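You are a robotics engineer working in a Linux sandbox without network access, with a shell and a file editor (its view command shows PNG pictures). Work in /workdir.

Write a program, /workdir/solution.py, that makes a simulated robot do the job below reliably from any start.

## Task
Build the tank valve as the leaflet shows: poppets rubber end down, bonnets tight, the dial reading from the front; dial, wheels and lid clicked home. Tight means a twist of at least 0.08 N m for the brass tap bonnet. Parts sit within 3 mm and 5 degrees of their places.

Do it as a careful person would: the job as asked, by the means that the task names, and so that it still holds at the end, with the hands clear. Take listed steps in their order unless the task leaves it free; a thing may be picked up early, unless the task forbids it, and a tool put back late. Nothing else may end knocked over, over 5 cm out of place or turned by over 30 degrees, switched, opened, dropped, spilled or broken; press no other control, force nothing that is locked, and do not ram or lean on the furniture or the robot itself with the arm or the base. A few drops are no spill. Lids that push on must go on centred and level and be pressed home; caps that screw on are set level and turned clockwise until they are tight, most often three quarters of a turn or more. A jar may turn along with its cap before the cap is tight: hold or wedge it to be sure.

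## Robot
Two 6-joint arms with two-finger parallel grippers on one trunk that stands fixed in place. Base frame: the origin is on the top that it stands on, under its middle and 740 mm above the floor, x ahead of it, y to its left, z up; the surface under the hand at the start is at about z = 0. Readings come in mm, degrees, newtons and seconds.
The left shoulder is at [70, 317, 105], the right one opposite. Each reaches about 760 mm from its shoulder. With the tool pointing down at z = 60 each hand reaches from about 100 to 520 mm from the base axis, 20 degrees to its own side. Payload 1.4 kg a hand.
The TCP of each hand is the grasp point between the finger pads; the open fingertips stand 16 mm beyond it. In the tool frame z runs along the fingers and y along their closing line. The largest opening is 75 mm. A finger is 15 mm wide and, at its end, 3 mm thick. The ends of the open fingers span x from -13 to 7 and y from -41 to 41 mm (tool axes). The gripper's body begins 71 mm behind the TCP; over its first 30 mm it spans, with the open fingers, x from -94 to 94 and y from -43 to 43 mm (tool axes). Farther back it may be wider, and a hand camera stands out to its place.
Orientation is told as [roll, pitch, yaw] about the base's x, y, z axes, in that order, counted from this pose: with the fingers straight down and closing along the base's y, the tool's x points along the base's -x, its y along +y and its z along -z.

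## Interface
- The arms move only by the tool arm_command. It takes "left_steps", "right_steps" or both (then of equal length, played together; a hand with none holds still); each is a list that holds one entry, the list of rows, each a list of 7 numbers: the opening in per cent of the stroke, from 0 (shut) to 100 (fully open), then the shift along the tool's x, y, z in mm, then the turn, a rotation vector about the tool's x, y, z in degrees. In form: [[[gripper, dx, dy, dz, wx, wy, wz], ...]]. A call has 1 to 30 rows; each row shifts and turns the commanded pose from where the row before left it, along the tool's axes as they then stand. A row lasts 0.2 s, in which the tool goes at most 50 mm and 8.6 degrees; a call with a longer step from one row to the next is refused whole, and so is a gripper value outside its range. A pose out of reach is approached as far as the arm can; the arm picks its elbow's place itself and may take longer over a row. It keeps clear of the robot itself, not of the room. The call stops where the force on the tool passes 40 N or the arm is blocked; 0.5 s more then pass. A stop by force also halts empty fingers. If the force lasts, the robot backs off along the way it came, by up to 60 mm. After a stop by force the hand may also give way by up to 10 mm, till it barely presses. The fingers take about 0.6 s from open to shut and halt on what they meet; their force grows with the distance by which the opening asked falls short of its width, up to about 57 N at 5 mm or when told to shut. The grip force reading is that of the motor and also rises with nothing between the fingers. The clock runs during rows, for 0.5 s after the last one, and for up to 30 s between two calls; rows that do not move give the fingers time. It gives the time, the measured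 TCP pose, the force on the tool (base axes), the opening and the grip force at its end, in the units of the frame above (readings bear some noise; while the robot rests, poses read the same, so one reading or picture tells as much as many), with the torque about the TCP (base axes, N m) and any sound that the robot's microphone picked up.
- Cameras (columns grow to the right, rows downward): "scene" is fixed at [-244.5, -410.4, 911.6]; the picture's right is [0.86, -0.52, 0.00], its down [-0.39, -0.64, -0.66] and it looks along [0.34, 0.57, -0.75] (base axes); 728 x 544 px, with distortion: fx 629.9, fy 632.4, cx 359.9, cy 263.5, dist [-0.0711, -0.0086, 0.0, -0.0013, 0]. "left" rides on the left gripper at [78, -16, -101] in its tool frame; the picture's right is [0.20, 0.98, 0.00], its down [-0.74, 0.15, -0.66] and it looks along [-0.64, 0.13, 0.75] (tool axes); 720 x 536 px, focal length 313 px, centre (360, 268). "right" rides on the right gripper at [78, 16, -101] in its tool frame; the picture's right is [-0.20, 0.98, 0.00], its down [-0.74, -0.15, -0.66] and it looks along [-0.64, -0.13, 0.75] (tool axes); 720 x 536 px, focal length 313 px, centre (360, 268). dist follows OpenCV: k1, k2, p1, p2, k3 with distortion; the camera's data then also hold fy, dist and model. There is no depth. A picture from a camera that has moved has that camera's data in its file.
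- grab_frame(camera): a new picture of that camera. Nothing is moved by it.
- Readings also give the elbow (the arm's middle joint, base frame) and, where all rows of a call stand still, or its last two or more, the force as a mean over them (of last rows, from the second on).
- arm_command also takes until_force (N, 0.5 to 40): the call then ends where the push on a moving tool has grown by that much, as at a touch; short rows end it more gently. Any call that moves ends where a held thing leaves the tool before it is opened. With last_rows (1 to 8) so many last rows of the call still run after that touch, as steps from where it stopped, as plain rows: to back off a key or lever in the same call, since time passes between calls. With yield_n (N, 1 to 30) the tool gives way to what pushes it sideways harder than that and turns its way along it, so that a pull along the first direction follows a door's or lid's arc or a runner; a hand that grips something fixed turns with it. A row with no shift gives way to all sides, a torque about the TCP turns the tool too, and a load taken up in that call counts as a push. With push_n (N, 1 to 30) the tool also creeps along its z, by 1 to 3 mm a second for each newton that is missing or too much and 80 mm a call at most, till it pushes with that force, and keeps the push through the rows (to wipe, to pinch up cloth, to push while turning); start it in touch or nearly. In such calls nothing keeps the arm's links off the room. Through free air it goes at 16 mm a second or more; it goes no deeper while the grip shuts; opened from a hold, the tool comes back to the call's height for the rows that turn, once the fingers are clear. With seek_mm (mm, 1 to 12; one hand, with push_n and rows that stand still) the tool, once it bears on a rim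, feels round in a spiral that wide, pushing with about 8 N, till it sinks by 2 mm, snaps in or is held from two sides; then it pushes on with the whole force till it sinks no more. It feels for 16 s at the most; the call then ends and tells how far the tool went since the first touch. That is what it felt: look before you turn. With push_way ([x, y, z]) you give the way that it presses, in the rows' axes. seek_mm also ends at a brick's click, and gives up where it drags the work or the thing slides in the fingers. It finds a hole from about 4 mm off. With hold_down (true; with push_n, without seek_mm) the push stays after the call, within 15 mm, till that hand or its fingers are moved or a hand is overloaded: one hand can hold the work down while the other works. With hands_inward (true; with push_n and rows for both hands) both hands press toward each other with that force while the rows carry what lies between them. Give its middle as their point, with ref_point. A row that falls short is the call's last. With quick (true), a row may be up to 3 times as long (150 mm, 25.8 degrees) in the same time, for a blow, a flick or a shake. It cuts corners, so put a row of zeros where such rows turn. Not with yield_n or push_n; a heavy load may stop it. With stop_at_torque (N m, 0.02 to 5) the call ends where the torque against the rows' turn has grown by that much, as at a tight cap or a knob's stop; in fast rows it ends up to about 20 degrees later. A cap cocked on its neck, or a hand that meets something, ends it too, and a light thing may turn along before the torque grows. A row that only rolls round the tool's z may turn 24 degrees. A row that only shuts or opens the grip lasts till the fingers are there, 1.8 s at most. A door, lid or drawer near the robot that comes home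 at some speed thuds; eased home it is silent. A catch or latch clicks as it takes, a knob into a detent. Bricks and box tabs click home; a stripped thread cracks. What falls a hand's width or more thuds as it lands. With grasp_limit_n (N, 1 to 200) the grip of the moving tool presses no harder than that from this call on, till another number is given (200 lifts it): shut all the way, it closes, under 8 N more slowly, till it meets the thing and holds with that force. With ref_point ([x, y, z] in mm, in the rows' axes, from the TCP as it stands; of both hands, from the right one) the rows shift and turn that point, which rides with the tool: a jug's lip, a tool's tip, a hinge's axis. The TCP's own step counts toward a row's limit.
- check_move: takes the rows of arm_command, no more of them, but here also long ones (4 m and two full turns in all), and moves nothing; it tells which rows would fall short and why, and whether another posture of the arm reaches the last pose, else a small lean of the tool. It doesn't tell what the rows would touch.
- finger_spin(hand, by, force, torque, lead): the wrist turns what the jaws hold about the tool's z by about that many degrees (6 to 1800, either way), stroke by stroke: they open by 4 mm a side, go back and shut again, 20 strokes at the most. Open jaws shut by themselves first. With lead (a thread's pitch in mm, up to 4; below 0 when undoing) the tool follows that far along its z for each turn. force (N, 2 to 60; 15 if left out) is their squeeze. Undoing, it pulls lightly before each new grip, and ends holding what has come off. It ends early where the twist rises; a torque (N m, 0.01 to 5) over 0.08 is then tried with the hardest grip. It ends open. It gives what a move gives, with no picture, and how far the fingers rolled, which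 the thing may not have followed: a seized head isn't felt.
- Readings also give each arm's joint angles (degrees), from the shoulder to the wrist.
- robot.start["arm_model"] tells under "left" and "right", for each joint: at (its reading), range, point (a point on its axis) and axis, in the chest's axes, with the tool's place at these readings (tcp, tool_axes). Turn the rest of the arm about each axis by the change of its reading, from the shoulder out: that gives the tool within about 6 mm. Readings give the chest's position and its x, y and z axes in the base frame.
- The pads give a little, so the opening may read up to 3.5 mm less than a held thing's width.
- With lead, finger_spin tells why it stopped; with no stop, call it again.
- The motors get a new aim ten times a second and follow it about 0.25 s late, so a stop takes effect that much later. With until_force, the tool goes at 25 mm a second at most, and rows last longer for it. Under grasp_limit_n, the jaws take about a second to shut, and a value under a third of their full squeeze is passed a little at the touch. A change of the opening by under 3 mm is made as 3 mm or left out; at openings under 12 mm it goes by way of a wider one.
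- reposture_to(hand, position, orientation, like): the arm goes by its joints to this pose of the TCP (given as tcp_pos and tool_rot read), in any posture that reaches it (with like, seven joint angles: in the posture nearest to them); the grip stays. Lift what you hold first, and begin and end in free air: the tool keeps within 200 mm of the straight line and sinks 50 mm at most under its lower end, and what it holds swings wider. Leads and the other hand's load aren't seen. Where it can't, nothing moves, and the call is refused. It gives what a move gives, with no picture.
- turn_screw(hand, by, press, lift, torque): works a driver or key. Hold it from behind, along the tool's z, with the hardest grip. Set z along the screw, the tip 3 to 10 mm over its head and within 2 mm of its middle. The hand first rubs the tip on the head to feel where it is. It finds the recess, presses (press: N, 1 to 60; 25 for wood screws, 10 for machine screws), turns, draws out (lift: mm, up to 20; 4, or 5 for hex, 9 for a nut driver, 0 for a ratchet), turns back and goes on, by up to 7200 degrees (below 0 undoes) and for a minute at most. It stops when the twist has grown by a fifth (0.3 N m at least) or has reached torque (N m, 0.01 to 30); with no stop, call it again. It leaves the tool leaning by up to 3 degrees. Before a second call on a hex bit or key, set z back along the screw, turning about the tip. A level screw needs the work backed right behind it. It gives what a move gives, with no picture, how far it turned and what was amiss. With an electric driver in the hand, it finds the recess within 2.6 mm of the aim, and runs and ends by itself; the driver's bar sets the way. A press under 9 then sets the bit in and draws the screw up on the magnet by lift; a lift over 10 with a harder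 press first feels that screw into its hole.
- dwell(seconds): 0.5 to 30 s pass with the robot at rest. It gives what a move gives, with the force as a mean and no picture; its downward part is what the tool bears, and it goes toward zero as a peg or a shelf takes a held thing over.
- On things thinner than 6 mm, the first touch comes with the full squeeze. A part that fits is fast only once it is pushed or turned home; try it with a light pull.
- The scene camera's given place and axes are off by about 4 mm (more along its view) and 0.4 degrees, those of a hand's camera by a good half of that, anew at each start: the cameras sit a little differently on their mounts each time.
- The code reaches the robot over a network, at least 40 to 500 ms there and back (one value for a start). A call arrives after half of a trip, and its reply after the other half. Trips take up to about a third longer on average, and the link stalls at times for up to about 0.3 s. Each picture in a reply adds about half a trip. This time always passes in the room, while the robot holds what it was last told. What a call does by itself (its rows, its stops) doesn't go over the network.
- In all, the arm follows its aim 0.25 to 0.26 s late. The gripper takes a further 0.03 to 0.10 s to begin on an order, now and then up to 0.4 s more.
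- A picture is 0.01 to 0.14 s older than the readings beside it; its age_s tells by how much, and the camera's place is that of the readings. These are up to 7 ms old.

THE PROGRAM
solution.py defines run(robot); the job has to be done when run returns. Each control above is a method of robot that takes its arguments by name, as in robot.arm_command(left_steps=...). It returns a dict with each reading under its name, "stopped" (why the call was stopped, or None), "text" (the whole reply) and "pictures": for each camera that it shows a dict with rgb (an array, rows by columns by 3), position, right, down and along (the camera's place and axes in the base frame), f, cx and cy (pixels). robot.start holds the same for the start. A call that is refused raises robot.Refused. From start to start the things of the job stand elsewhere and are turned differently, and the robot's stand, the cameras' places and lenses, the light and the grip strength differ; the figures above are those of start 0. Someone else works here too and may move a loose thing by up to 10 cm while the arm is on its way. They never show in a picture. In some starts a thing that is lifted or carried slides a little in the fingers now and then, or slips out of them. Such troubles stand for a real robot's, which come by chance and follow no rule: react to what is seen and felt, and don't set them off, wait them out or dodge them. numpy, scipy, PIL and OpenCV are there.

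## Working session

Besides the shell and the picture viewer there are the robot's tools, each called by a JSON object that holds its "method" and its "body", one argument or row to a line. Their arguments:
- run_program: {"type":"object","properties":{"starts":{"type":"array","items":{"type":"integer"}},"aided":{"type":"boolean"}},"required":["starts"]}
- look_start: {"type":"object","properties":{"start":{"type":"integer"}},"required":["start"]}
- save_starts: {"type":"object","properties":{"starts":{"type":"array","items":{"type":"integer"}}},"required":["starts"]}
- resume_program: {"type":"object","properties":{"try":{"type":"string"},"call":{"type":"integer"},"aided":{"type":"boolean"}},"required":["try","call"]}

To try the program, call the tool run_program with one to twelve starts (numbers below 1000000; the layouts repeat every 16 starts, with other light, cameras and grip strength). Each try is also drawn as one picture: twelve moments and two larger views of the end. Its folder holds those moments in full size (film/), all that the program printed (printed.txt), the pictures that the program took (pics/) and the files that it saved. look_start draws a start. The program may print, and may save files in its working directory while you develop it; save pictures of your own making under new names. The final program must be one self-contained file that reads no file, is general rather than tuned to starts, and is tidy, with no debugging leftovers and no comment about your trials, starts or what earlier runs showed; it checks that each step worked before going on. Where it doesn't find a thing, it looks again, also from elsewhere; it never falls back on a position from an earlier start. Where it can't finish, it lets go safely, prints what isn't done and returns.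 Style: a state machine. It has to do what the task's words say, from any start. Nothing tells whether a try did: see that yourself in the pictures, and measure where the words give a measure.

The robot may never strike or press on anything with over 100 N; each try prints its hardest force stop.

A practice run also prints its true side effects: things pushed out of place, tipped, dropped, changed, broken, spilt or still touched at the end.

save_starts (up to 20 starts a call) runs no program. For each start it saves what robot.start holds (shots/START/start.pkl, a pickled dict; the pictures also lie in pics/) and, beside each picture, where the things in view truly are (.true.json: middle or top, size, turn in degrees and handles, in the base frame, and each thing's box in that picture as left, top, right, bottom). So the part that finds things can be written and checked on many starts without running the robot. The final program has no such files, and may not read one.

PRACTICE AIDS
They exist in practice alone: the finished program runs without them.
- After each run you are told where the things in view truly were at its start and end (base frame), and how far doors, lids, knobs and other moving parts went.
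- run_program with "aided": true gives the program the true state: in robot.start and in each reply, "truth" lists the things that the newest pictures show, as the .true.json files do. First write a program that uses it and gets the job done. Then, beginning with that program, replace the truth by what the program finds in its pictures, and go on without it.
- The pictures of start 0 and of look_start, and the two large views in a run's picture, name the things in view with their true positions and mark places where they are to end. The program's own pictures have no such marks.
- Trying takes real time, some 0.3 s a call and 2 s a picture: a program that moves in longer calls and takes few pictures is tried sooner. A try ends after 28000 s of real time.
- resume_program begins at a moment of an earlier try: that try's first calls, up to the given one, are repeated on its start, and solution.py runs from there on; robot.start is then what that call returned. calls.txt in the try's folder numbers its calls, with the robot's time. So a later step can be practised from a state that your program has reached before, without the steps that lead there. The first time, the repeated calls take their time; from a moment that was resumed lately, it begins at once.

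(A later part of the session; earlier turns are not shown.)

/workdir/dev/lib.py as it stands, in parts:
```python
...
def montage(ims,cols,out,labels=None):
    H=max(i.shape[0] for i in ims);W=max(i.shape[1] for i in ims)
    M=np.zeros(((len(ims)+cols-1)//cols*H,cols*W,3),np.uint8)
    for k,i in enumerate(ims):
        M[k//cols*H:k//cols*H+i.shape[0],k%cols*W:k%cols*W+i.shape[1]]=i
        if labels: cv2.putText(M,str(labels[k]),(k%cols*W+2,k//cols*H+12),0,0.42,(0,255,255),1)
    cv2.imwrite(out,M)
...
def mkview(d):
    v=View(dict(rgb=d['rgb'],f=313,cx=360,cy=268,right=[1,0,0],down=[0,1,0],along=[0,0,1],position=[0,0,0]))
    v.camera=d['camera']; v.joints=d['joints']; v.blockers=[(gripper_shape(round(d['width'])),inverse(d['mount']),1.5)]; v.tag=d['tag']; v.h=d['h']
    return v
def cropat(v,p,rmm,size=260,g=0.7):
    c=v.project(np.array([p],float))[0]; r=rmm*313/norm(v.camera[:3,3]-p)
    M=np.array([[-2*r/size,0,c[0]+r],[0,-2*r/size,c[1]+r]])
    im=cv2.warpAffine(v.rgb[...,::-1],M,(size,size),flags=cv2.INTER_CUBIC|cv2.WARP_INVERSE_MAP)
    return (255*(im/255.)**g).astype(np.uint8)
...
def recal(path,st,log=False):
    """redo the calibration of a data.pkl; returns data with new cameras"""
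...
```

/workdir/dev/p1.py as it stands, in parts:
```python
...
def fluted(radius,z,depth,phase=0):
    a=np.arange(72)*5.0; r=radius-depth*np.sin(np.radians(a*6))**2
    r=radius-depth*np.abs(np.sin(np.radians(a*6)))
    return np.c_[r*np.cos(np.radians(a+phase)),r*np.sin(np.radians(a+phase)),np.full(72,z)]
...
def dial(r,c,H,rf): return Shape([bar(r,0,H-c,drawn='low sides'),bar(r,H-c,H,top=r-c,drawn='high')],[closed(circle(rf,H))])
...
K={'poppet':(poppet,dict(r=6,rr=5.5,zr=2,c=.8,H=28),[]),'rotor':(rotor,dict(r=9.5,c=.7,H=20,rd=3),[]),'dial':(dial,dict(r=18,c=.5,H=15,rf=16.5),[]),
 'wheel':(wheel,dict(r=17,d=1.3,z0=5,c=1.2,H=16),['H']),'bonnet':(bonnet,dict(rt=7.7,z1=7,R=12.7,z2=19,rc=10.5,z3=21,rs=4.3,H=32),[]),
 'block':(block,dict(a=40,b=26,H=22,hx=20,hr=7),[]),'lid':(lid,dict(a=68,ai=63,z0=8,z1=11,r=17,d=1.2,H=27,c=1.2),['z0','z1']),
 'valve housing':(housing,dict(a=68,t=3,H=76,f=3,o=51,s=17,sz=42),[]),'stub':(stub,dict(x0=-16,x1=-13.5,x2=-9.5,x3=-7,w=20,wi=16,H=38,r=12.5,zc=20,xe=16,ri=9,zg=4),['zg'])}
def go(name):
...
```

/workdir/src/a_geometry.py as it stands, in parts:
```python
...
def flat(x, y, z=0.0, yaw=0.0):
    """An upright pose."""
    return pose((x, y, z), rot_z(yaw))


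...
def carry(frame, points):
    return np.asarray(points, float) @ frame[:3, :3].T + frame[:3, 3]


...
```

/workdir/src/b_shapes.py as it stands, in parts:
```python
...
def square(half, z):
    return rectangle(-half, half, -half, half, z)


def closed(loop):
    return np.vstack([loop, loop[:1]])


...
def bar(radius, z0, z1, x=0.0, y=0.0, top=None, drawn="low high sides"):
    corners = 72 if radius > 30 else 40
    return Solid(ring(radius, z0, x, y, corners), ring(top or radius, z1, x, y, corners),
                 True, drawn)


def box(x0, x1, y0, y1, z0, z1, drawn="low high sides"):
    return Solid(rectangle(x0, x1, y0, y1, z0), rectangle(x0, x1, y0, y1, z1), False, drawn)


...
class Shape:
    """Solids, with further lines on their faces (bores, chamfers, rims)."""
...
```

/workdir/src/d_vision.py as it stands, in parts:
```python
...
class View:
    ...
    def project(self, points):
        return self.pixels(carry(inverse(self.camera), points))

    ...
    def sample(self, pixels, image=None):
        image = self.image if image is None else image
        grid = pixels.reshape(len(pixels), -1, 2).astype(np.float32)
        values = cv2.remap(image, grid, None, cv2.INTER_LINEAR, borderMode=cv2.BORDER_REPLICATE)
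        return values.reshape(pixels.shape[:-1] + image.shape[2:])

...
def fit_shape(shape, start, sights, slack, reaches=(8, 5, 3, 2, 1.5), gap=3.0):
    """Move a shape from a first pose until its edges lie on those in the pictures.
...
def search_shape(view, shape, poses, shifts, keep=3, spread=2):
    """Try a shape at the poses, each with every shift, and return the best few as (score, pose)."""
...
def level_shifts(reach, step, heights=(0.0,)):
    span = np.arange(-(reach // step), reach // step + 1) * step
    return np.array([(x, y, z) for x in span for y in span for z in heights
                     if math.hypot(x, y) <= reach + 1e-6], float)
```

```bash
cd /workdir && cat dev/p1.py dev/p2.py dev/shapefit.py dev/lay.py; python3 dev/lay.py
```

```text
from shapefit import *
def fluted(radius,z,depth,phase=0):
    a=np.arange(72)*5.0; r=radius-depth*np.sin(np.radians(a*6))**2
    r=radius-depth*np.abs(np.sin(np.radians(a*6)))
    return np.c_[r*np.cos(np.radians(a+phase)),r*np.sin(np.radians(a+phase)),np.full(72,z)]
def poppet(r,rr,zr,c,H): return Shape([bar(rr,0,zr,drawn='low'),bar(r,zr,H-c,drawn='low high sides'),bar(r,H-c,H,top=r-c,drawn='high')])
def rotor(r,c,H,rd): return Shape([bar(r,0,H-c),bar(r,H-c,H,top=r-c,drawn='high')],[closed(circle(rd,H))])
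def dial(r,c,H,rf): return Shape([bar(r,0,H-c,drawn='low sides'),bar(r,H-c,H,top=r-c,drawn='high')],[closed(circle(rf,H))])
def wheel(r,d,z0,c,H):
    return Shape([bar(r-d-.1,z0,H-.1,drawn=''),bar(8,0,z0,drawn='')],[closed(fluted(r,z0,d)),closed(fluted(r,H-c,d))])
def bonnet(rt,z1,R,z2,rc,z3,rs,H):
    return Shape([bar(rt,0,z1,drawn='low sides'),Solid(ring(R,z1,corners=6,phase=30),ring(R,z2,corners=6,phase=30)),bar(rc,z2,z3,drawn='high'),bar(rs,z3,H)])
def block(a,b,H,hx,hr): return Shape([box(-a,a,-b,b,0,H)],[closed(circle(hr,H,x)) for x in(-hx,hx)])
def lid(a,ai,z0,z1,r,d,H,c):
    return Shape([box(-a,a,-a,a,z0,z1,drawn='high'),bar(r-d-.1,z1,H-.1,drawn='')],[closed(square(ai,z1)),closed(fluted(r,z1,d,15)),closed(fluted(r,H-c,d,15))])
def housing(a,t,H,f,o,s,sz):
    i=a-t
    S=[box(x0,x1,-a,a,0,H,drawn='') for x0,x1 in((-a,-i),(i,a))]
    for y0,y1 in((-a,-i),(i,a)): S+=[box(-a,-s,y0,y1,0,H,drawn=''),box(s,a,y0,y1,0,H,drawn=''),box(-s,s,y0,y1,0,sz,drawn='')]
    S+=[box(x0,x1,-i,i,0,f,drawn='') for x0,x1 in((-i,-o),(o,i))]+[box(-i,i,y0,y1,0,f,drawn='') for y0,y1 in((-i,-o),(o,i))]
    L=[closed(square(a,0)),closed(square(i,f)),closed(square(o,f)),closed(square(o,0))]
    for w in (a,i):
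        L+=[np.array([(-w,-w,H),(-w,w,H)]),np.array([(w,-w,H),(w,w,H)])]
        for y in(-w,w): L+=[np.array(p) for p in(lambda P:zip(P,P[1:]))([(-w,y,H),(-s,y,H),(-s,y,sz),(s,y,sz),(s,y,H),(w,y,H)])]+[np.array([(x,y,0 if w==a else f),(x,y,H)]) for x in(-w,w)]
    return Shape(S,L)
def stub(x0,x1,x2,x3,w,wi,H,r,zc,xe,ri,zg):
    along=lambda rr,a,b,drawn: bar(rr,a,b,drawn=drawn).moved(pose((0,0,zc),rot_y(90)))
    S=[box(x0,x1,-w,w,0,H),box(x2,x3,-w,w,0,H),box(x1,x2,-wi,wi,zg,H,drawn=''),along(r,x3,xe,'high sides')]
    for s in S[:2]: s.drawn=''
    top=[(x0,-w),(x1,-w),(x1,-wi),(x2,-wi),(x2,-w),(x3,-w),(x3,w),(x2,w),(x2,wi),(x1,wi),(x1,w),(x0,w),(x0,-w)]
    L=[np.array([(*p,H),(*q,H)]) for p,q in zip(top,top[1:])]+[np.array([(x,y,0),(x,y,H)]) for x in(x0,x1,x2,x3) for y in(-w,w)]+[np.array([(x,-w,0),(x,w,0)]) for x in(x0,x3)]
    L+=[carry(pose((0,0,zc),rot_y(90)),closed(circle(ri,x))) for x in(x0,xe)]
    return Shape(S,L)
K={'poppet':(poppet,dict(r=6,rr=5.5,zr=2,c=.8,H=28),[]),'rotor':(rotor,dict(r=9.5,c=.7,H=20,rd=3),[]),'dial':(dial,dict(r=18,c=.5,H=15,rf=16.5),[]),
 'wheel':(wheel,dict(r=17,d=1.3,z0=5,c=1.2,H=16),['H']),'bonnet':(bonnet,dict(rt=7.7,z1=7,R=12.7,z2=19,rc=10.5,z3=21,rs=4.3,H=32),[]),
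 'block':(block,dict(a=40,b=26,H=22,hx=20,hr=7),[]),'lid':(lid,dict(a=68,ai=63,z0=8,z1=11,r=17,d=1.2,H=27,c=1.2),['z0','z1']),
 'valve housing':(housing,dict(a=68,t=3,H=76,f=3,o=51,s=17,sz=42),[]),'stub':(stub,dict(x0=-16,x1=-13.5,x2=-9.5,x3=-7,w=20,wi=16,H=38,r=12.5,zc=20,xe=16,ri=9,zg=4),['zg'])}
def go(name):
    make,par,fixed=K[name]; groups=[]
    for st in (9,4):
        D=recal(f'runs/010_start{st}/data.pkl',st)
        for t in D['truth']:
            if name not in t['name']: continue
            V=[mkview(d) for d in D['views'] if d['tag']==t['name']+str(t['centre'][:2])][:4]
            if len(V)<2: continue
            z0=t['foot_top_z'][0]; base=flat(*t['centre'][:2],z0)
            if name=='poppet' and z0>5:
                b=[u for u in D['truth'] if 'block' in u['name']][0]; continue
            if t['tilt']: P=[base@pose((0,0,11),rot_z(t['yaw']+y)@rot_y(90))@pose((0,0,-16)) for y in range(0,360,90)]
            else: P=[base@flat(0,0,0,t['yaw']+y) for y in {'wheel':range(0,30,5),'bonnet':range(0,60,10),'stub':range(0,360,90),'valve housing':(0,90)}.get(name,[0])]
            sh=make(**par); c=search_shape(V[0],sh,P,level_shifts(18,1),keep=3)
            f=max([fit_shape(sh,p,[(v,v.camera) for v in V],[5,5,5,1,1,5] if not t['tilt'] else [5]*6,(6,4,3,2)) for s,p in c],key=lambda f:f.quality)
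            groups.append([V,f.pose,t,st])
    for it in range(2):
        views=[v for g in groups for v in g[0]]; poses=[inverse(v.camera)@g[1] for g in groups for v in g[0]]
        par,poses=refine(make,par,[k for k in par if k not in fixed],views,poses,reaches=(4,3,2,2,1.5),pprior=2,poseprior=[.7,.7,.7,.3,.3,.5],gap=2)
        k=0
        for g in groups:
            d=np.mean([to_step(inverse(g[1])@v.camera@poses[k+i]) for i,v in enumerate(g[0])],0); g[1]=g[1]@from_step(d); k+=len(g[0])
    sh=make(**par)
    for g in groups: print('   ',g[3],'off',(carry(g[1],sh.middle)-g[2]['centre']).round(1),'yaw',round(wrap(yaw_of(g[1])-g[2]['yaw']),1) if not g[2]['tilt'] else round(wrap(heading(g[1][:3,2])-g[2]['yaw']),1),'q',[round(fit_shape(sh,g[1],[(v,v.camera)],[3,3,3,1,1,2],(3,2,1.5)).quality,2) for v in g[0]])
    return [overlay(v,[(sh,p)],size=380,gamma=.6,pad=5) for v,p in list(zip(views,poses))[1::max(1,len(views)//4)][:4]]
if __name__=='__main__':
    ims=[]
    for n in sys.argv[1:]: print(n); ims+=go(n)
    montage(ims,4,'v/a.png')
from p1 import *
from multiprocessing import Pool
SH={'poppet':poppet(5.95,5.85,1.5,.9,27.4).moved(pose((0,0,.5))),'rotor':rotor(10,0.01,18.5,2.85).moved(pose((0,0,1.2))),'dial':dial(17.85,1.4,15,16.4),'wheel':wheel(17,1.2,6,1.5,16),
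'bonnet':bonnet(7.8,6,12.6,18,10.2,20.4,4.55,30.8).moved(pose((0,0,.6))),'block':block(40,26,22,20,7),'lid':lid(68,63,10,13,17,1.2,27,1.2),
'valve housing':housing(68,3,76,3,50.5,15.6,38),'stub':stub(-16,-12.8,-9.3,-6,20,15,38,12.9,20.3,15.5,9.7,4)}
def job(st):
    D=pickle.load(open(f'runs/010_start{st}/data.pkl','rb')); out=[]
    for i,d in enumerate(D['views']):
        v=mkview(d)
        for j,t in enumerate([None]+D['truth']):
            if t is None: sh=VALVE.shape; P=[D['valve']]; name='valve'
            else:
                name=[k for k in SH if k in t['name']]
                if not name or (name[0]=='poppet'): continue
                name=name[0]; sh=SH[name]; base=flat(*t['centre'][:2],0)
                P=[base@pose((0,0,11),rot_z(t['yaw'])@rot_y(90))@pose((0,0,-16))] if t['tilt'] else [base@flat(0,0,0,t['yaw']+{'wheel':15,'valve housing':90}.get(name,0))]
            c=carry(inverse(v.camera)@P[0],sh.middle[None])
            if not v.shows(c)[0] or norm(c)>(330 if sh.radius>40 else 210): continue
            if len(v.outline(sh,inverse(v.camera)@P[0])[0])<(150 if sh.radius>40 else 40): continue
            c=search_shape(v,sh,P,level_shifts(16,1.5),keep=1)
            if not c: continue
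            f=fit_shape(sh,c[0][1],[(v,v.camera)],[6,6,6,1.5,1.5,1.5],(5,3,2,1.5))
            if f.quality>0.68: out.append(dict(h=d['h'],q=d['joints'],name=name,j=j,truth=P[0],placed=inverse(v.camera)@f.pose,info=f.information,quality=f.quality,i=i,prev=D['views'][i-1]['joints']))
    return out,D['valve'],{h:c[2] for h,c in D['cal'].items()}
if __name__=='__main__':
    with Pool(2) as p: R=dict(zip((9,4),p.map(job,(9,4))))
    pickle.dump(R,open('dev/p2.pkl','wb')); print({k:len(v[0]) for k,v in R.items()})
from lib import *
def refine(make,par,free,views,poses,reaches=(5,4,3,2,2,1.5,1.5),pprior=1.5,poseprior=None,gap=2.5):
    """joint refinement of shape parameters and per-view poses (object in camera frame)"""
    par=dict(par); par0=dict(par); poses=[p.copy() for p in poses]; poses0=[p.copy() for p in poses]; n=len(free)
    for reach in reaches:
        sh=make(**par); shs=[make(**{**par,k:par[k]+0.02}) for k in free]
        A=np.zeros((n+6*len(views),)*2); rowsJ=[];rowsr=[];rowsw=[]
        for i,(v,T) in enumerate(zip(views,poses)):
            eye=inverse(T)[:3,3]; g=gap*norm(eye-sh.middle)/313
            def lines(s): return s.lines+[l for so in s.solids for l in so.contours(eye)]
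            L=lines(sh); counts=[len(dots_along([l],g)[0]) for l in L]
            def samp(LL):
                P=[];D=[]
                for l,c in zip(LL,counts):
                    p,d=dots_along([l],np.linalg.norm(np.diff(l,axis=0),axis=1).sum()/c);P.append(p);D.append(d)
                return np.vstack(P),np.vstack(D)
            P,D=samp(L); ok=~sh.hides(P+0.3*unit(eye-P),eye); ok&=v.shows(carry(T,P))
            px=v.pixels(carry(T,P[ok])); al=v.pixels(carry(T,P[ok]+0.05*D[ok]))-px; nr=unit(al)@np.array([[0,1],[-1,0]])
            miss,con=v.nearest_edges(px,nr,reach)
            J=np.zeros((len(px),n+6*len(views)))
            for k,s in enumerate(shs):
                LL=lines(s)
                if len(LL)==len(L): J[:,k]=np.sum((v.pixels(carry(T,samp(LL)[0][ok]))-px)*nr,1)/0.02
            for k in range(6): J[:,n+6*i+k]=np.sum((v.pixels(carry(T@from_step(0.01*np.eye(6)[k]),P[ok]))-px)*nr,1)/0.01
            rowsJ.append(J);rowsr.append(miss);rowsw.append(np.clip((con-0.2)/0.8,0,1))
        J=np.vstack(rowsJ);r=np.concatenate(rowsr);w0=np.concatenate(rowsw)
        pp=np.array([50,50,50,20,20,20.]) if poseprior is None else np.array(poseprior,float)
        Pm=np.r_[np.full(n,pprior**-2.),np.tile(pp**-2,len(views))]
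        away=np.r_[[par[k]-par0[k] for k in free],np.concatenate([to_step(inverse(a)@b) for a,b in zip(poses0,poses)])]
        st=np.zeros(J.shape[1])
        for wd in np.linspace(1,.3,6)*reach:
            w=w0/(1+((r-J@st)/wd)**2)**2
            H=J.T@(J*w[:,None])+np.diag(Pm)
            st=np.linalg.solve(H,J.T@(w*r)-Pm*away)
        for k,name in enumerate(free): par[name]+=st[k]
        poses=[T@from_step(st[n+6*i:n+6*i+6]) for i,T in enumerate(poses)]
    sd=np.sqrt(np.diag(np.linalg.inv(H)))[:n]
    print('  '.join(f'{k}={par[k]:.2f}({s:.2f})' for k,s in zip(free,sd)), 'inl',np.mean((np.abs(r-J@st)<0.7)&(w0>0.3)).round(2))
    return par,poses
import json,glob,sys
for st in (map(int,sys.argv[1:]) if len(sys.argv)>1 else range(16)):
    T={}
    for f in glob.glob(f'/workdir/shots/{st}/pics/*.true.json'):
        for t in json.load(open(f))['things']: T[t['name'],tuple(t['centre'])]=t
    short=lambda n:{'tap poppet':'pop','gauge magnet rotor':'rot','yellow valve housing':'HOUS','vent hose stub':'stub','brass tap bonnet':'bon','red hand wheel':'red','green hand wheel':'grn','level dial':'dial','clear housing lid':'LID','small drilled block':'blk'}.get(n,n)
    print(st,' '.join('%s(%d,%d%s%s)'%(short(t['name']),*t['centre'][:2],',y%d'%t['yaw'] if short(t['name']) in('HOUS','stub','dial','LID','blk') or t['tilt'] else '',',T%d'%t['tilt'] if t['tilt'] else (',z%d'%t['centre'][2] if 'pop' in t['name'] else '')) for t in sorted(T.values(),key=lambda t:t['name'])))
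0 bon(268,510,y38,T90) bon(217,573,y-135,T90) LID(426,495,y-82) rot(340,667) grn(89,641) dial(302,571,y-82) red(478,231) blk(162,434,y-73) pop(156,453,z24) pop(168,415,z24) stub(245,59,y179) stub(126,-158,y-62) HOUS(380,0,y-169)
1 bon(275,-43) bon(188,34,y152,T90) LID(520,37,y-76) rot(323,-50) grn(382,188) dial(358,63,y-79) red(406,-183) blk(186,-106,y-94) tank valve leaflet(596,-353) pop(187,-86,z24) stub(374,-459,y172) stub(199,-747,y72) HOUS(135,-530,y45)
2 bon(319,83) bon(154,176) LID(455,144,y33) rot(362,300) grn(278,326) dial(318,187,y148) red(455,4) blk(129,-14,y-77) tank valve leaflet(578,-278) pop(125,6,z24) pop(171,-82,z14) stub(236,-237,y119) stub(350,-483,y30) HOUS(378,-347,y87)
3 bon(328,185) LID(446,119,y174) rot(414,0) grn(50,98) red(129,-86) blk(179,60,y-76) tank valve leaflet(653,-135) pop(174,80,z24) pop(192,-69,z14) stub(406,-459,y43) stub(125,-496,y-94) HOUS(425,-323,y-149)
4 bon(162,96) bon(311,212,y-179,T90) LID(593,174,y-88) rot(416,47) grn(169,227) dial(410,297,y-120) red(219,57) blk(359,126,y-69) tank valve leaflet(667,-224) pop(352,145,z24) pop(366,108,z24) stub(143,-159,y24) stub(276,-590,y37) HOUS(429,-302,y-80)
5 bon(166,28,y174,T90) bon(262,18) LID(457,-83,y179) rot(356,123) grn(467,64) dial(255,75,y20) red(262,-166) blk(287,-75,y-54) tank valve leaflet(660,-353) pop(276,-59,z24) pop(357,-152,z14) stub(402,-553,y-39) stub(499,-360,y6) HOUS(150,-520,y-148)
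6 bon(294,15) bon(266,176,y154,T90) LID(556,137,y-109) rot(289,95) grn(203,80) dial(402,35,y-96) red(507,-83) blk(166,-82,y-96) tank valve leaflet(537,-414) pop(168,-63,z24) pop(281,-34,z14) stub(303,-653,y57) stub(243,-303,y-65) HOUS(107,-619,y-116)
7 bon(137,181) bon(232,254,y93,T90) LID(572,192,y107) rot(457,-43) grn(449,63) dial(347,326,y34) red(260,147) blk(377,105,y-99) tank valve leaflet(655,-268) pop(380,125,z24) stub(400,-236,y120) HOUS(313,-405,y-169)
8 bon(172,406,y-15,T90) LID(519,334,y18) rot(447,79) grn(463,196) dial(382,410,y67) red(160,91) blk(315,192,y-58) tank valve leaflet(662,-111) pop(304,209,z24) stub(294,-362,y-177) stub(158,-210,y-14) HOUS(422,-243,y71)
9 bon(145,234) bon(236,252,y120,T90) LID(532,373,y88) rot(318,450) grn(462,39) dial(331,318,y-119) red(137,1) blk(379,160,y-65) tank valve leaflet(633,-27) pop(371,178,z24) pop(171,82,z14) stub(386,-262,y85) stub(421,-388,y95) HOUS(259,-244,y-160)
10 bon(221,-121) bon(121,-170,y-95,T90) LID(221,137,y46) rot(254,-361) grn(313,-101) dial(109,-92,y-1) red(318,-23) blk(390,-294,y-28) tank valve leaflet(595,227) pop(372,-285,z24) pop(408,-304,z24) stub(615,-125,y-141) stub(750,-116,y-120) HOUS(753,14,y-171)
11 bon(220,304,y159,T90) LID(460,208,y76) rot(273,406) grn(427,380) dial(336,251,y-99) red(184,-82) blk(155,150,y-78) tank valve leaflet(608,-154) pop(151,169,z24) pop(151,38,z14) stub(431,-361,y116) stub(84,-142,y-46) HOUS(295,-298,y22)
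12 bon(159,81,y-100,T90) bon(374,174,y-1,T90) LID(566,54,y89) rot(529,166) grn(220,345) red(174,-34) blk(250,75,y-116) tank valve leaflet(578,-294) pop(258,93,z24) pop(241,57,z24) stub(317,-473,y-67) stub(148,-333,y-160) HOUS(295,-315,y166)
13 bon(180,197) bon(160,357,y24,T90) LID(481,376,y107) rot(97,68) grn(461,48) dial(219,416,y135) red(460,-96) blk(348,179,y-76) tank valve leaflet(617,-28) pop(343,198,z24) pop(195,52,z14) stub(414,-225,y-68) stub(465,-409,y-30) HOUS(275,-241,y-123)
14 bon(173,106) bon(380,244,y87,T90) LID(480,112,y-64) rot(336,-13) grn(149,-208) dial(265,206,y-152) red(341,-84) blk(118,-27,y-119) tank valve leaflet(624,-258) pop(128,-10,z24) pop(109,-45,z24) stub(409,-454,y54) stub(267,-313,y66) HOUS(83,-614,y24)
15 bon(287,78,y119,T90) bon(273,192,y91,T90) LID(508,160,y144) rot(352,215) grn(198,205) dial(437,302,y-114) red(145,-133) blk(170,43,y-70) tank valve leaflet(642,-175) pop(163,62,z24) pop(245,32,z14) stub(131,-465,y-7) stub(464,-98,y-26) HOUS(352,-361,y-18)
```

View /workdir/start0/pics/000_scene.png

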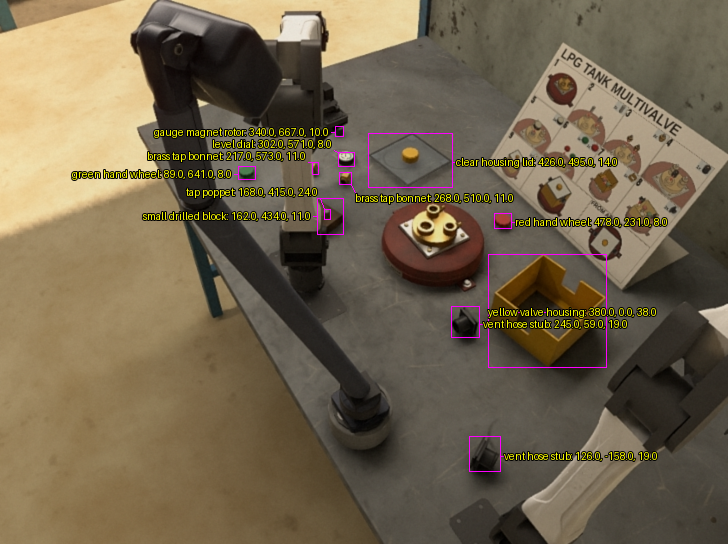

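```bash
cd /workdir && ls v runs runs/005_start4/pics | head -150; cat dev/mont.py
```

```text
runs:
002_start10
004_start4
005_start4
006_start8
007_start13
007_start8
007_start9
008_start0
008_start8
009_start8
010_start4
010_start9

runs/005_start4/pics:
000_left.json
000_left.png
000_right.json
000_right.png
000_scene.json
000_scene.png
003_right.json
003_right.png
005_right.json
005_right.png
008_right.json
008_right.png
010_right.json
010_right.png
012_right.json
012_right.png
014_right.json
014_right.png
017_right.json
017_right.png
019_right.json
019_right.png
021_right.json
021_right.png
023_right.json
023_right.png
026_right.json
026_right.png
029_right.json
029_right.png
032_right.json
032_right.png
034_right.json
034_right.png
036_right.json
036_right.png
039_right.json
039_right.png
041_right.json
041_right.png
044_right.json
044_right.png
046_right.json
046_right.png
048_right.json
048_right.png
050_right.json
050_right.png
053_right.json
053_right.png
058_right.json
058_right.png
060_right.json
060_right.png
062_right.json
062_right.png
065_right.json
065_right.png
067_right.json
067_right.png
070_right.json
070_right.png
074_left.json
074_left.png
077_left.json
077_left.png
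079_left.json
079_left.png
082_left.json
082_left.png
084_left.json
084_left.png
087_left.json
087_left.png
089_left.json
089_left.png
091_left.json
091_left.png
095_left.json
095_left.png
099_left.json
099_left.png
100_scene.json
100_scene.png

v:
a.png
b.png
leaf.png
scene0.png
scene1.png
scene2.png
scene3.png
#!/usr/bin/env python3
"""mont.py out cols scale [--crop x0,y0,x1,y1] [--flip] files..."""
import sys,cv2,numpy as np,os
a=sys.argv[1:]; out,cols,sc=a[0],int(a[1]),float(a[2]); a=a[3:]
crop=None;flip=False
while a[0].startswith('--'):
    if a[0]=='--crop': crop=list(map(int,a[1].split(',')));a=a[2:]
    elif a[0]=='--flip': flip=True;a=a[1:]
ims=[]
for f in a:
    im=cv2.imread(f)
    if crop: im=im[crop[1]:crop[3],crop[0]:crop[2]]
    if flip: im=im[::-1,::-1]
    im=cv2.resize(im,None,fx=sc,fy=sc,interpolation=cv2.INTER_CUBIC if sc>1 else cv2.INTER_AREA)
    cv2.putText(im,os.path.basename(f)[:-4],(3,14),0,0.5,(0,255,255),1)
    ims.append(im)
H=max(i.shape[0] for i in ims);W=max(i.shape[1] for i in ims)
rows=(len(ims)+cols-1)//cols
M=np.zeros((rows*H,cols*W,3),np.uint8)
for k,i in enumerate(ims): M[k//cols*H:k//cols*H+i.shape[0],k%cols*W:k%cols*W+i.shape[1]]=i
cv2.imwrite(out,M)
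```

```bash
cd /workdir && cat > dev/c1.py <<'EOF'
from lib import *
ims=[];labels=[]
D=pickle.load(open('runs/010_start4/data.pkl','rb'))
V=[mkview(d) for d in D['views']]
for t in D['truth']:
    if 'leaf' in t['name']: continue
    vs=[v for v in V if v.tag==t['name']+str(t['centre'][:2])][:2]
    for v in vs:
        ims.append(cropat(v,t['centre'],max(t['size'])*0.8,size=250)); labels.append(t['name'])
for v in [v for v in V if v.tag=='valve'][:4]:
    ims.append(cropat(v,carry(D['valve'],(0,0,60)),65,size=250)); labels.append('valve')
montage(ims,6,'v/a.png',labels)
for t in D['truth']: print(t)
EOF
OMP_NUM_THREADS=1 python3 dev/c1.py
```

```text
{'name': 'tap poppet', 'centre': [352.0, 145.0, 24.0], 'size': [12.0, 12.0, 28.0], 'yaw': -69.0, 'tilt': 0, 'foot_top_z': [10.0, 38.0]}
{'name': 'tap poppet', 'centre': [366.0, 108.0, 24.0], 'size': [12.0, 12.0, 28.0], 'yaw': -69.0, 'tilt': 0, 'foot_top_z': [10.0, 38.0]}
{'name': 'gauge magnet rotor', 'centre': [416.0, 47.0, 10.0], 'size': [20.0, 20.0, 20.0], 'yaw': -100.0, 'tilt': 0, 'foot_top_z': [0.0, 20.0]}
{'name': 'yellow valve housing', 'centre': [429.0, -302.0, 38.0], 'size': [136.0, 136.0, 76.0], 'yaw': -80.0, 'tilt': 0, 'foot_top_z': [0.0, 76.0]}
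{'name': 'vent hose stub', 'centre': [143.0, -159.0, 19.0], 'size': [32.0, 40.0, 38.0], 'yaw': 24.0, 'tilt': 0, 'foot_top_z': [0.0, 38.0]}
{'name': 'vent hose stub', 'centre': [276.0, -590.0, 19.0], 'size': [32.0, 40.0, 38.0], 'yaw': 37.0, 'tilt': 0, 'foot_top_z': [0.0, 38.0]}
{'name': 'brass tap bonnet', 'centre': [162.0, 96.0, 16.0], 'size': [22.0, 25.0, 32.0], 'yaw': -123.0, 'tilt': 0, 'foot_top_z': [0.0, 32.0]}
{'name': 'red hand wheel', 'centre': [219.0, 57.0, 8.0], 'size': [34.0, 34.0, 16.0], 'yaw': 32.0, 'tilt': 0, 'foot_top_z': [0.0, 16.0]}
{'name': 'brass tap bonnet', 'centre': [311.0, 212.0, 11.0], 'size': [22.0, 25.0, 32.0], 'yaw': -179.0, 'tilt': 90, 'foot_top_z': [0.0, 22.0]}
{'name': 'green hand wheel', 'centre': [169.0, 227.0, 8.0], 'size': [34.0, 34.0, 16.0], 'yaw': -150.0, 'tilt': 0, 'foot_top_z': [0.0, 16.0]}
{'name': 'level dial', 'centre': [410.0, 297.0, 8.0], 'size': [36.0, 36.0, 15.0], 'yaw': -120.0, 'tilt': 0, 'foot_top_z': [0.0, 15.0]}
{'name': 'clear housing lid', 'centre': [593.0, 174.0, 14.0], 'size': [136.0, 136.0, 27.0], 'yaw': -88.0, 'tilt': 0, 'foot_top_z': [0.0, 27.0]}
{'name': 'small drilled block', 'centre': [359.0, 126.0, 11.0], 'size': [80.0, 52.0, 22.0], 'yaw': -69.0, 'tilt': 0, 'foot_top_z': [0.0, 22.0]}
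{'name': 'tank valve leaflet', 'centre': [667.0, -224.0, 133.0], 'size': [420.0, 193.0, 265.0], 'yaw': -90.0, 'tilt': 0, 'foot_top_z': [0.0, 265.0]}
{'name': 'vent hose stub', 'centre': [281.0, -530.0, 19.0], 'size': [32.0, 40.0, 38.0], 'yaw': 43.0, 'tilt': 0, 'foot_top_z': [0.0, 38.0]}
{'name': 'vent hose stub', 'centre': [284.0, -490.0, 19.0], 'size': [32.0, 40.0, 38.0], 'yaw': 43.0, 'tilt': 0, 'foot_top_z': [0.0, 38.0]}
```

View /workdir/v/a.png

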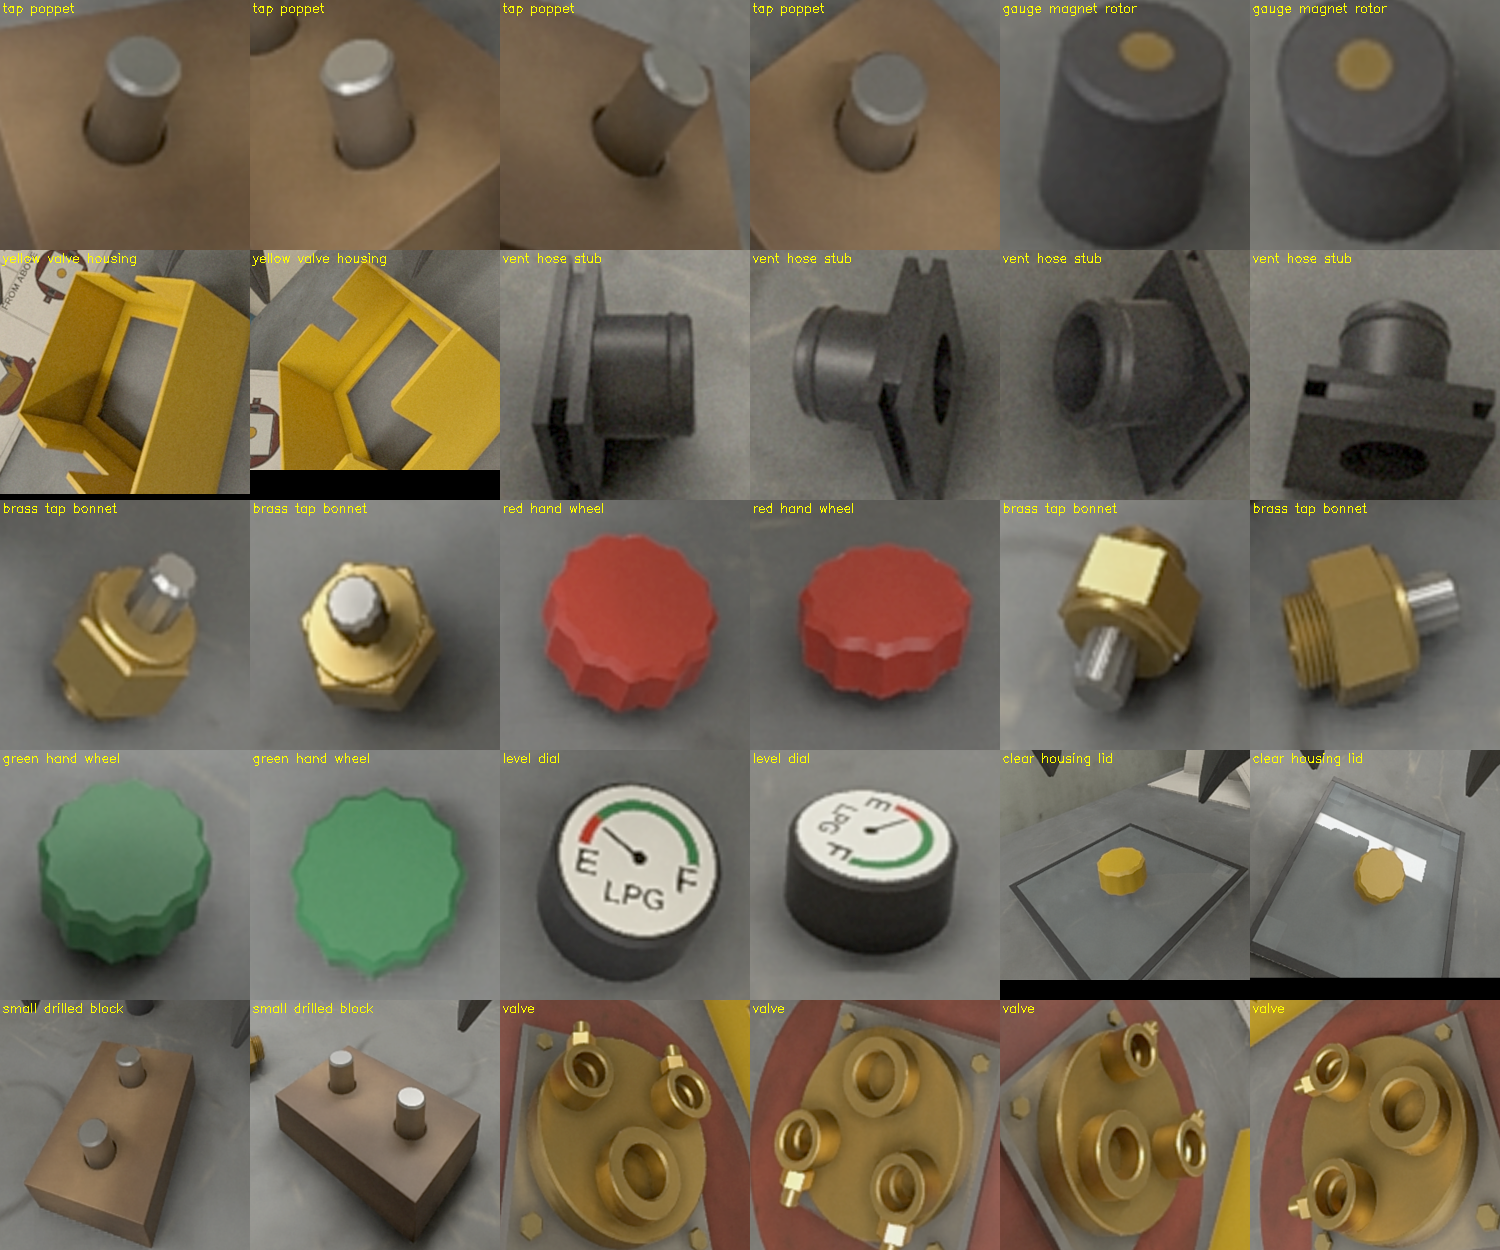

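View /workdir/v/leaf.png

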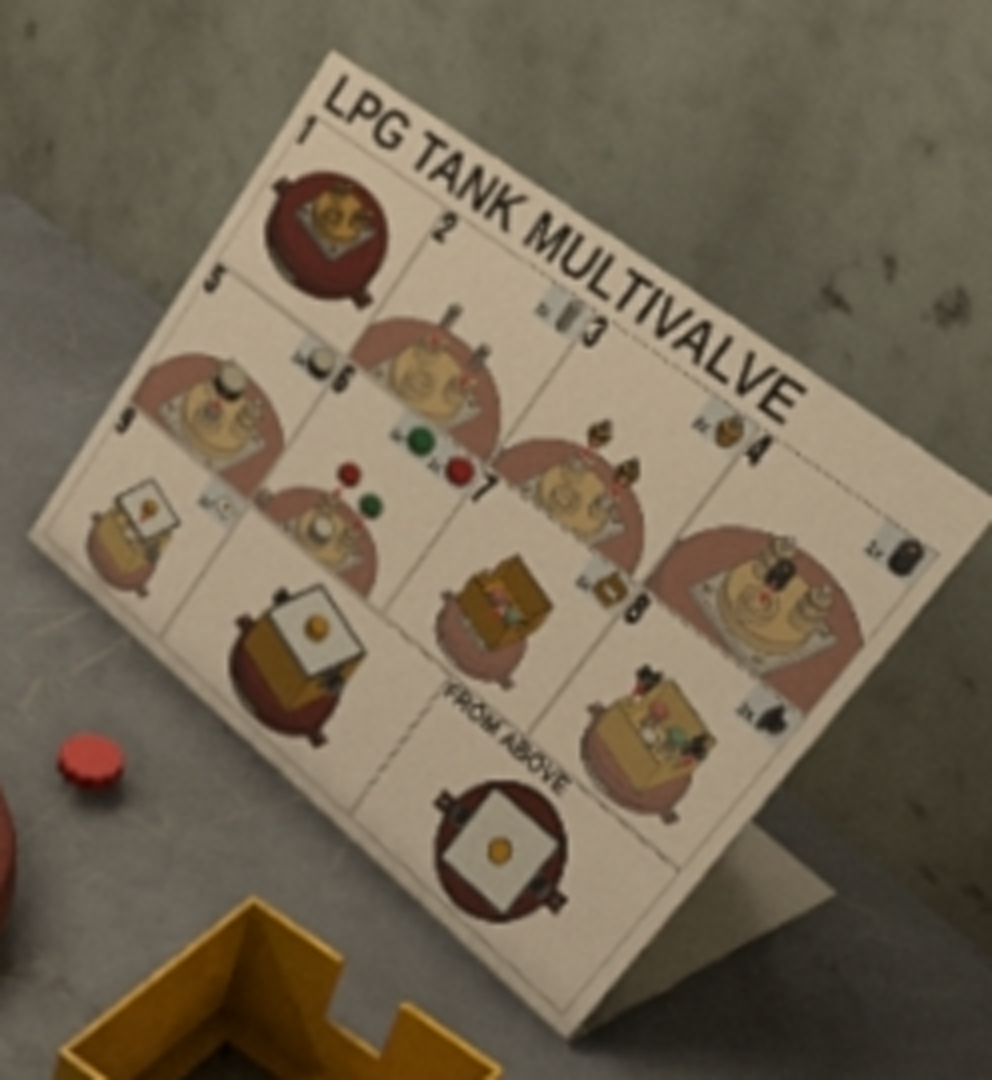

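```bash
cd /workdir && cat > dev/c2.py <<'EOF'
from p1 import *
ims=[];labs=[]
sh=dial(17.7,1.5,14.9,16.15); faces=[]
for st in (9,4):
    D=recal(f'runs/010_start{st}/data.pkl',st)
    for t in D['truth']:
        if 'dial' not in t['name']: continue
        V=[mkview(d) for d in D['views'] if d['tag']==t['name']+str(t['centre'][:2])][:4]
        for v in V:
            p=search_shape(v,sh,[flat(*t['centre'][:2],0,t['yaw']+90)],level_shifts(10,1),1)[0][1]
            f=fit_shape(sh,p,[(v,v.camera)],[4,4,2,.5,.5,.01],(4,3,2,1.5))
            g=np.arange(-18,18,.12); X,Y=np.meshgrid(g,g,indexing='ij')
            P=np.stack([-X,-Y,np.full_like(X,14.9)],-1)
            im=v.sample(v.project(carry(f.pose,P)),v.rgb.astype(np.float32)); faces.append(im)
            ims.append(im[...,::-1].astype(np.uint8)); labs.append('%.2f'%f.quality)
m=np.mean(faces,0); ims.append(m[...,::-1].astype(np.uint8)); labs.append('mean')
# polar profile
for r in (10.5,11.5,12.5,13.5,14.5):
    a=np.arange(-110,111,5); px=np.stack([(18-r*np.sin(np.radians(a)))/.12,(18-r*np.cos(np.radians(a)))/.12],-1)
    s=cv2.remap(m.astype(np.float32),px[None].astype(np.float32),None,cv2.INTER_LINEAR)[0]
    print(r,(s[:,0]-s[:,1]).round().astype(int))
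print(a)
montage(ims,5,'v/a.png',labs)
EOF
cd /workdir && OMP_NUM_THREADS=1 python3 dev/c2.py
```

```text
10.5 [  2   2   2   0 -12 -32 -37 -36 -36 -37 -37 -35 -35 -35 -36 -35 -35 -36 -35 -35 -35 -36 -36 -37 -37 -37 -37 -37 -37 -37 -38 -38 -27  23  70  79  79  79  79  70  34   6   1   1   1]
11.5 [  2   3   3   1 -17 -49 -56 -56 -55 -56 -56 -54 -54 -54 -55 -55 -55 -55 -55 -55 -55 -56 -56 -56 -57 -57 -57 -57 -57 -58 -58 -58 -43  34 104 116 116 116 116 104  47   7   1   1   1]
12.5 [  3   3   3   2 -13 -34 -37 -38 -37 -37 -37 -37 -36 -36 -37 -38 -38 -38 -37 -37 -37 -37 -37 -37 -38 -38 -38 -37 -38 -38 -39 -38 -30  23  74  81  82  82  82  75  36   5   1   1   1]
13.5 [ 3  3  3  3  0 -3 -4 -4 -4 -3 -4 -5 -4 -3 -4 -6 -5 -5 -5 -6 -5 -5 -5 -6 -6 -5 -6 -5 -5 -5 -5 -5 -4  6 16 19 18 18 19 18 11  3  2  2  2]
14.5 [3 3 3 3 3 3 3 2 3 3 3 3 3 3 3 3 3 3 3 3 3 3 3 2 2 2 2 3 2 2 2 3 2 2 3 3 3 3 3 4 4 3 3 2 2]
[-110 -105 -100  -95  -90  -85  -80  -75  -70  -65  -60  -55  -50  -45  -40  -35  -30  -25  -20  -15  -10   -5    0    5   10   15   20   25   30   35   40   45   50   55   60   65   70   75   80   85   90   95  100
  105  110]
```

View /workdir/v/a.png

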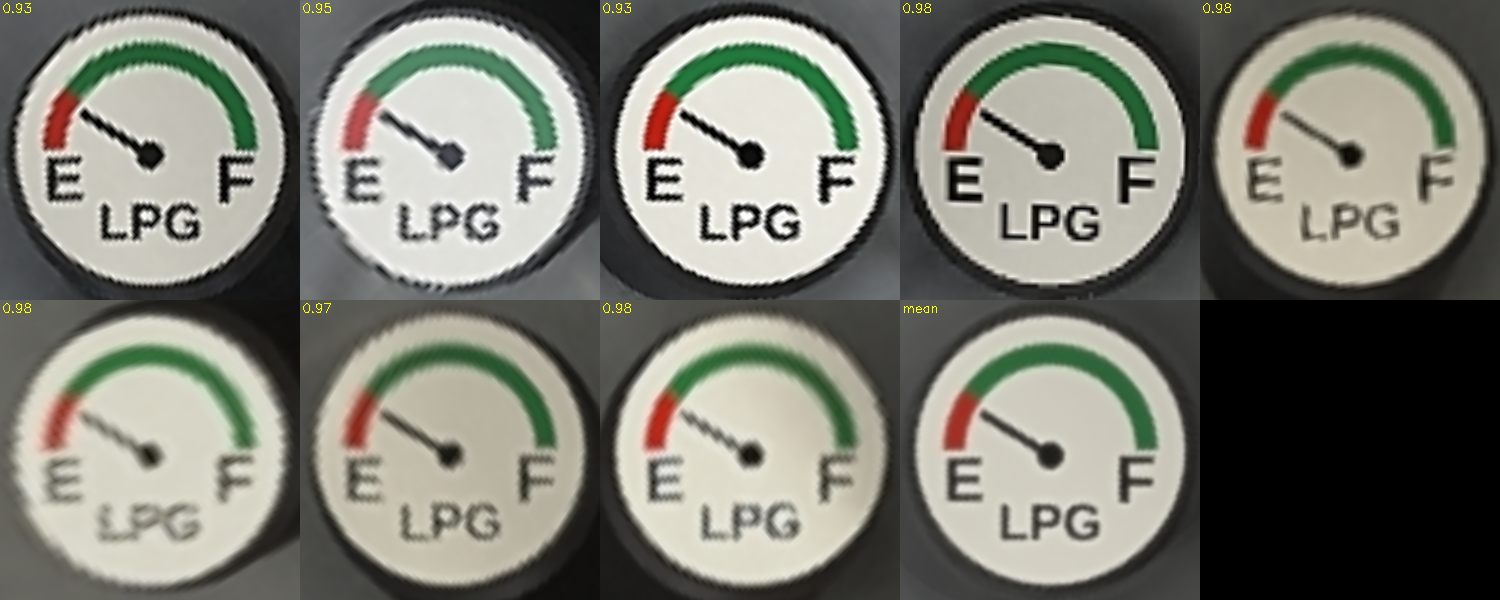

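```bash
cd /workdir && cat > dev/c3.py <<'EOF'
import p1
from p1 import *
def lid2(a,ai,z0,z1,r,d,H,c,zk,rt):
    return Shape([box(-a,a,-a,a,z0,z1,drawn='high'),bar(r-d-.1,z1,H-.1,drawn='')],[closed(square(ai,z1)),closed(fluted(r,zk,d,15)),closed(fluted(r,H-c,d,15)),closed(fluted(rt,H,d,15))])
p1.K['lid']=(lid2,dict(a=68.2,ai=63,z0=10,z1=13,r=18.5,d=1.,H=28,c=1.2,zk=13,rt=17.5),['z0','z1'])
ims=go('lid')
D=recal('runs/010_start9/data.pkl',9)
t=[t for t in D['truth'] if 'lid' in t['name']][0]; print(t)
V=[mkview(d) for d in D['views'] if 'lid' in d['tag']][:4]
ims+=[cropat(v,np.array(t['centre'])+(0,0,4),32,size=380) for v in V]
ims+=[cropat(v,np.array(t['centre']),105,size=380) for v in V]
montage(ims,4,'v/a.png')
EOF
cd /workdir && OMP_NUM_THREADS=1 python3 dev/c3.py
```

```text
a=68.23(0.07)  ai=63.04(0.07)  r=18.98(0.07)  d=0.76(0.09)  H=29.59(0.09)  c=2.15(0.12)  zk=12.60(0.13)  rt=17.04(0.08) inl 0.93
a=68.29(0.07)  ai=63.09(0.07)  r=19.00(0.07)  d=0.75(0.10)  H=29.62(0.09)  c=2.15(0.12)  zk=19.87(0.26)  rt=17.03(0.08) inl 0.92
    9 off [ 1.3 -1.8  2.9] yaw -0.5 q [0.94, 0.95, 0.73, 0.92]
    4 off [ 0.5 -0.3  2.5] yaw -0.2 q [0.9, 0.9, 0.91, 0.92]
{'name': 'clear housing lid', 'centre': [532.0, 373.0, 14.0], 'size': [136.0, 136.0, 27.0], 'yaw': 88.0, 'tilt': 0, 'foot_top_z': [0.0, 27.0]}
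```

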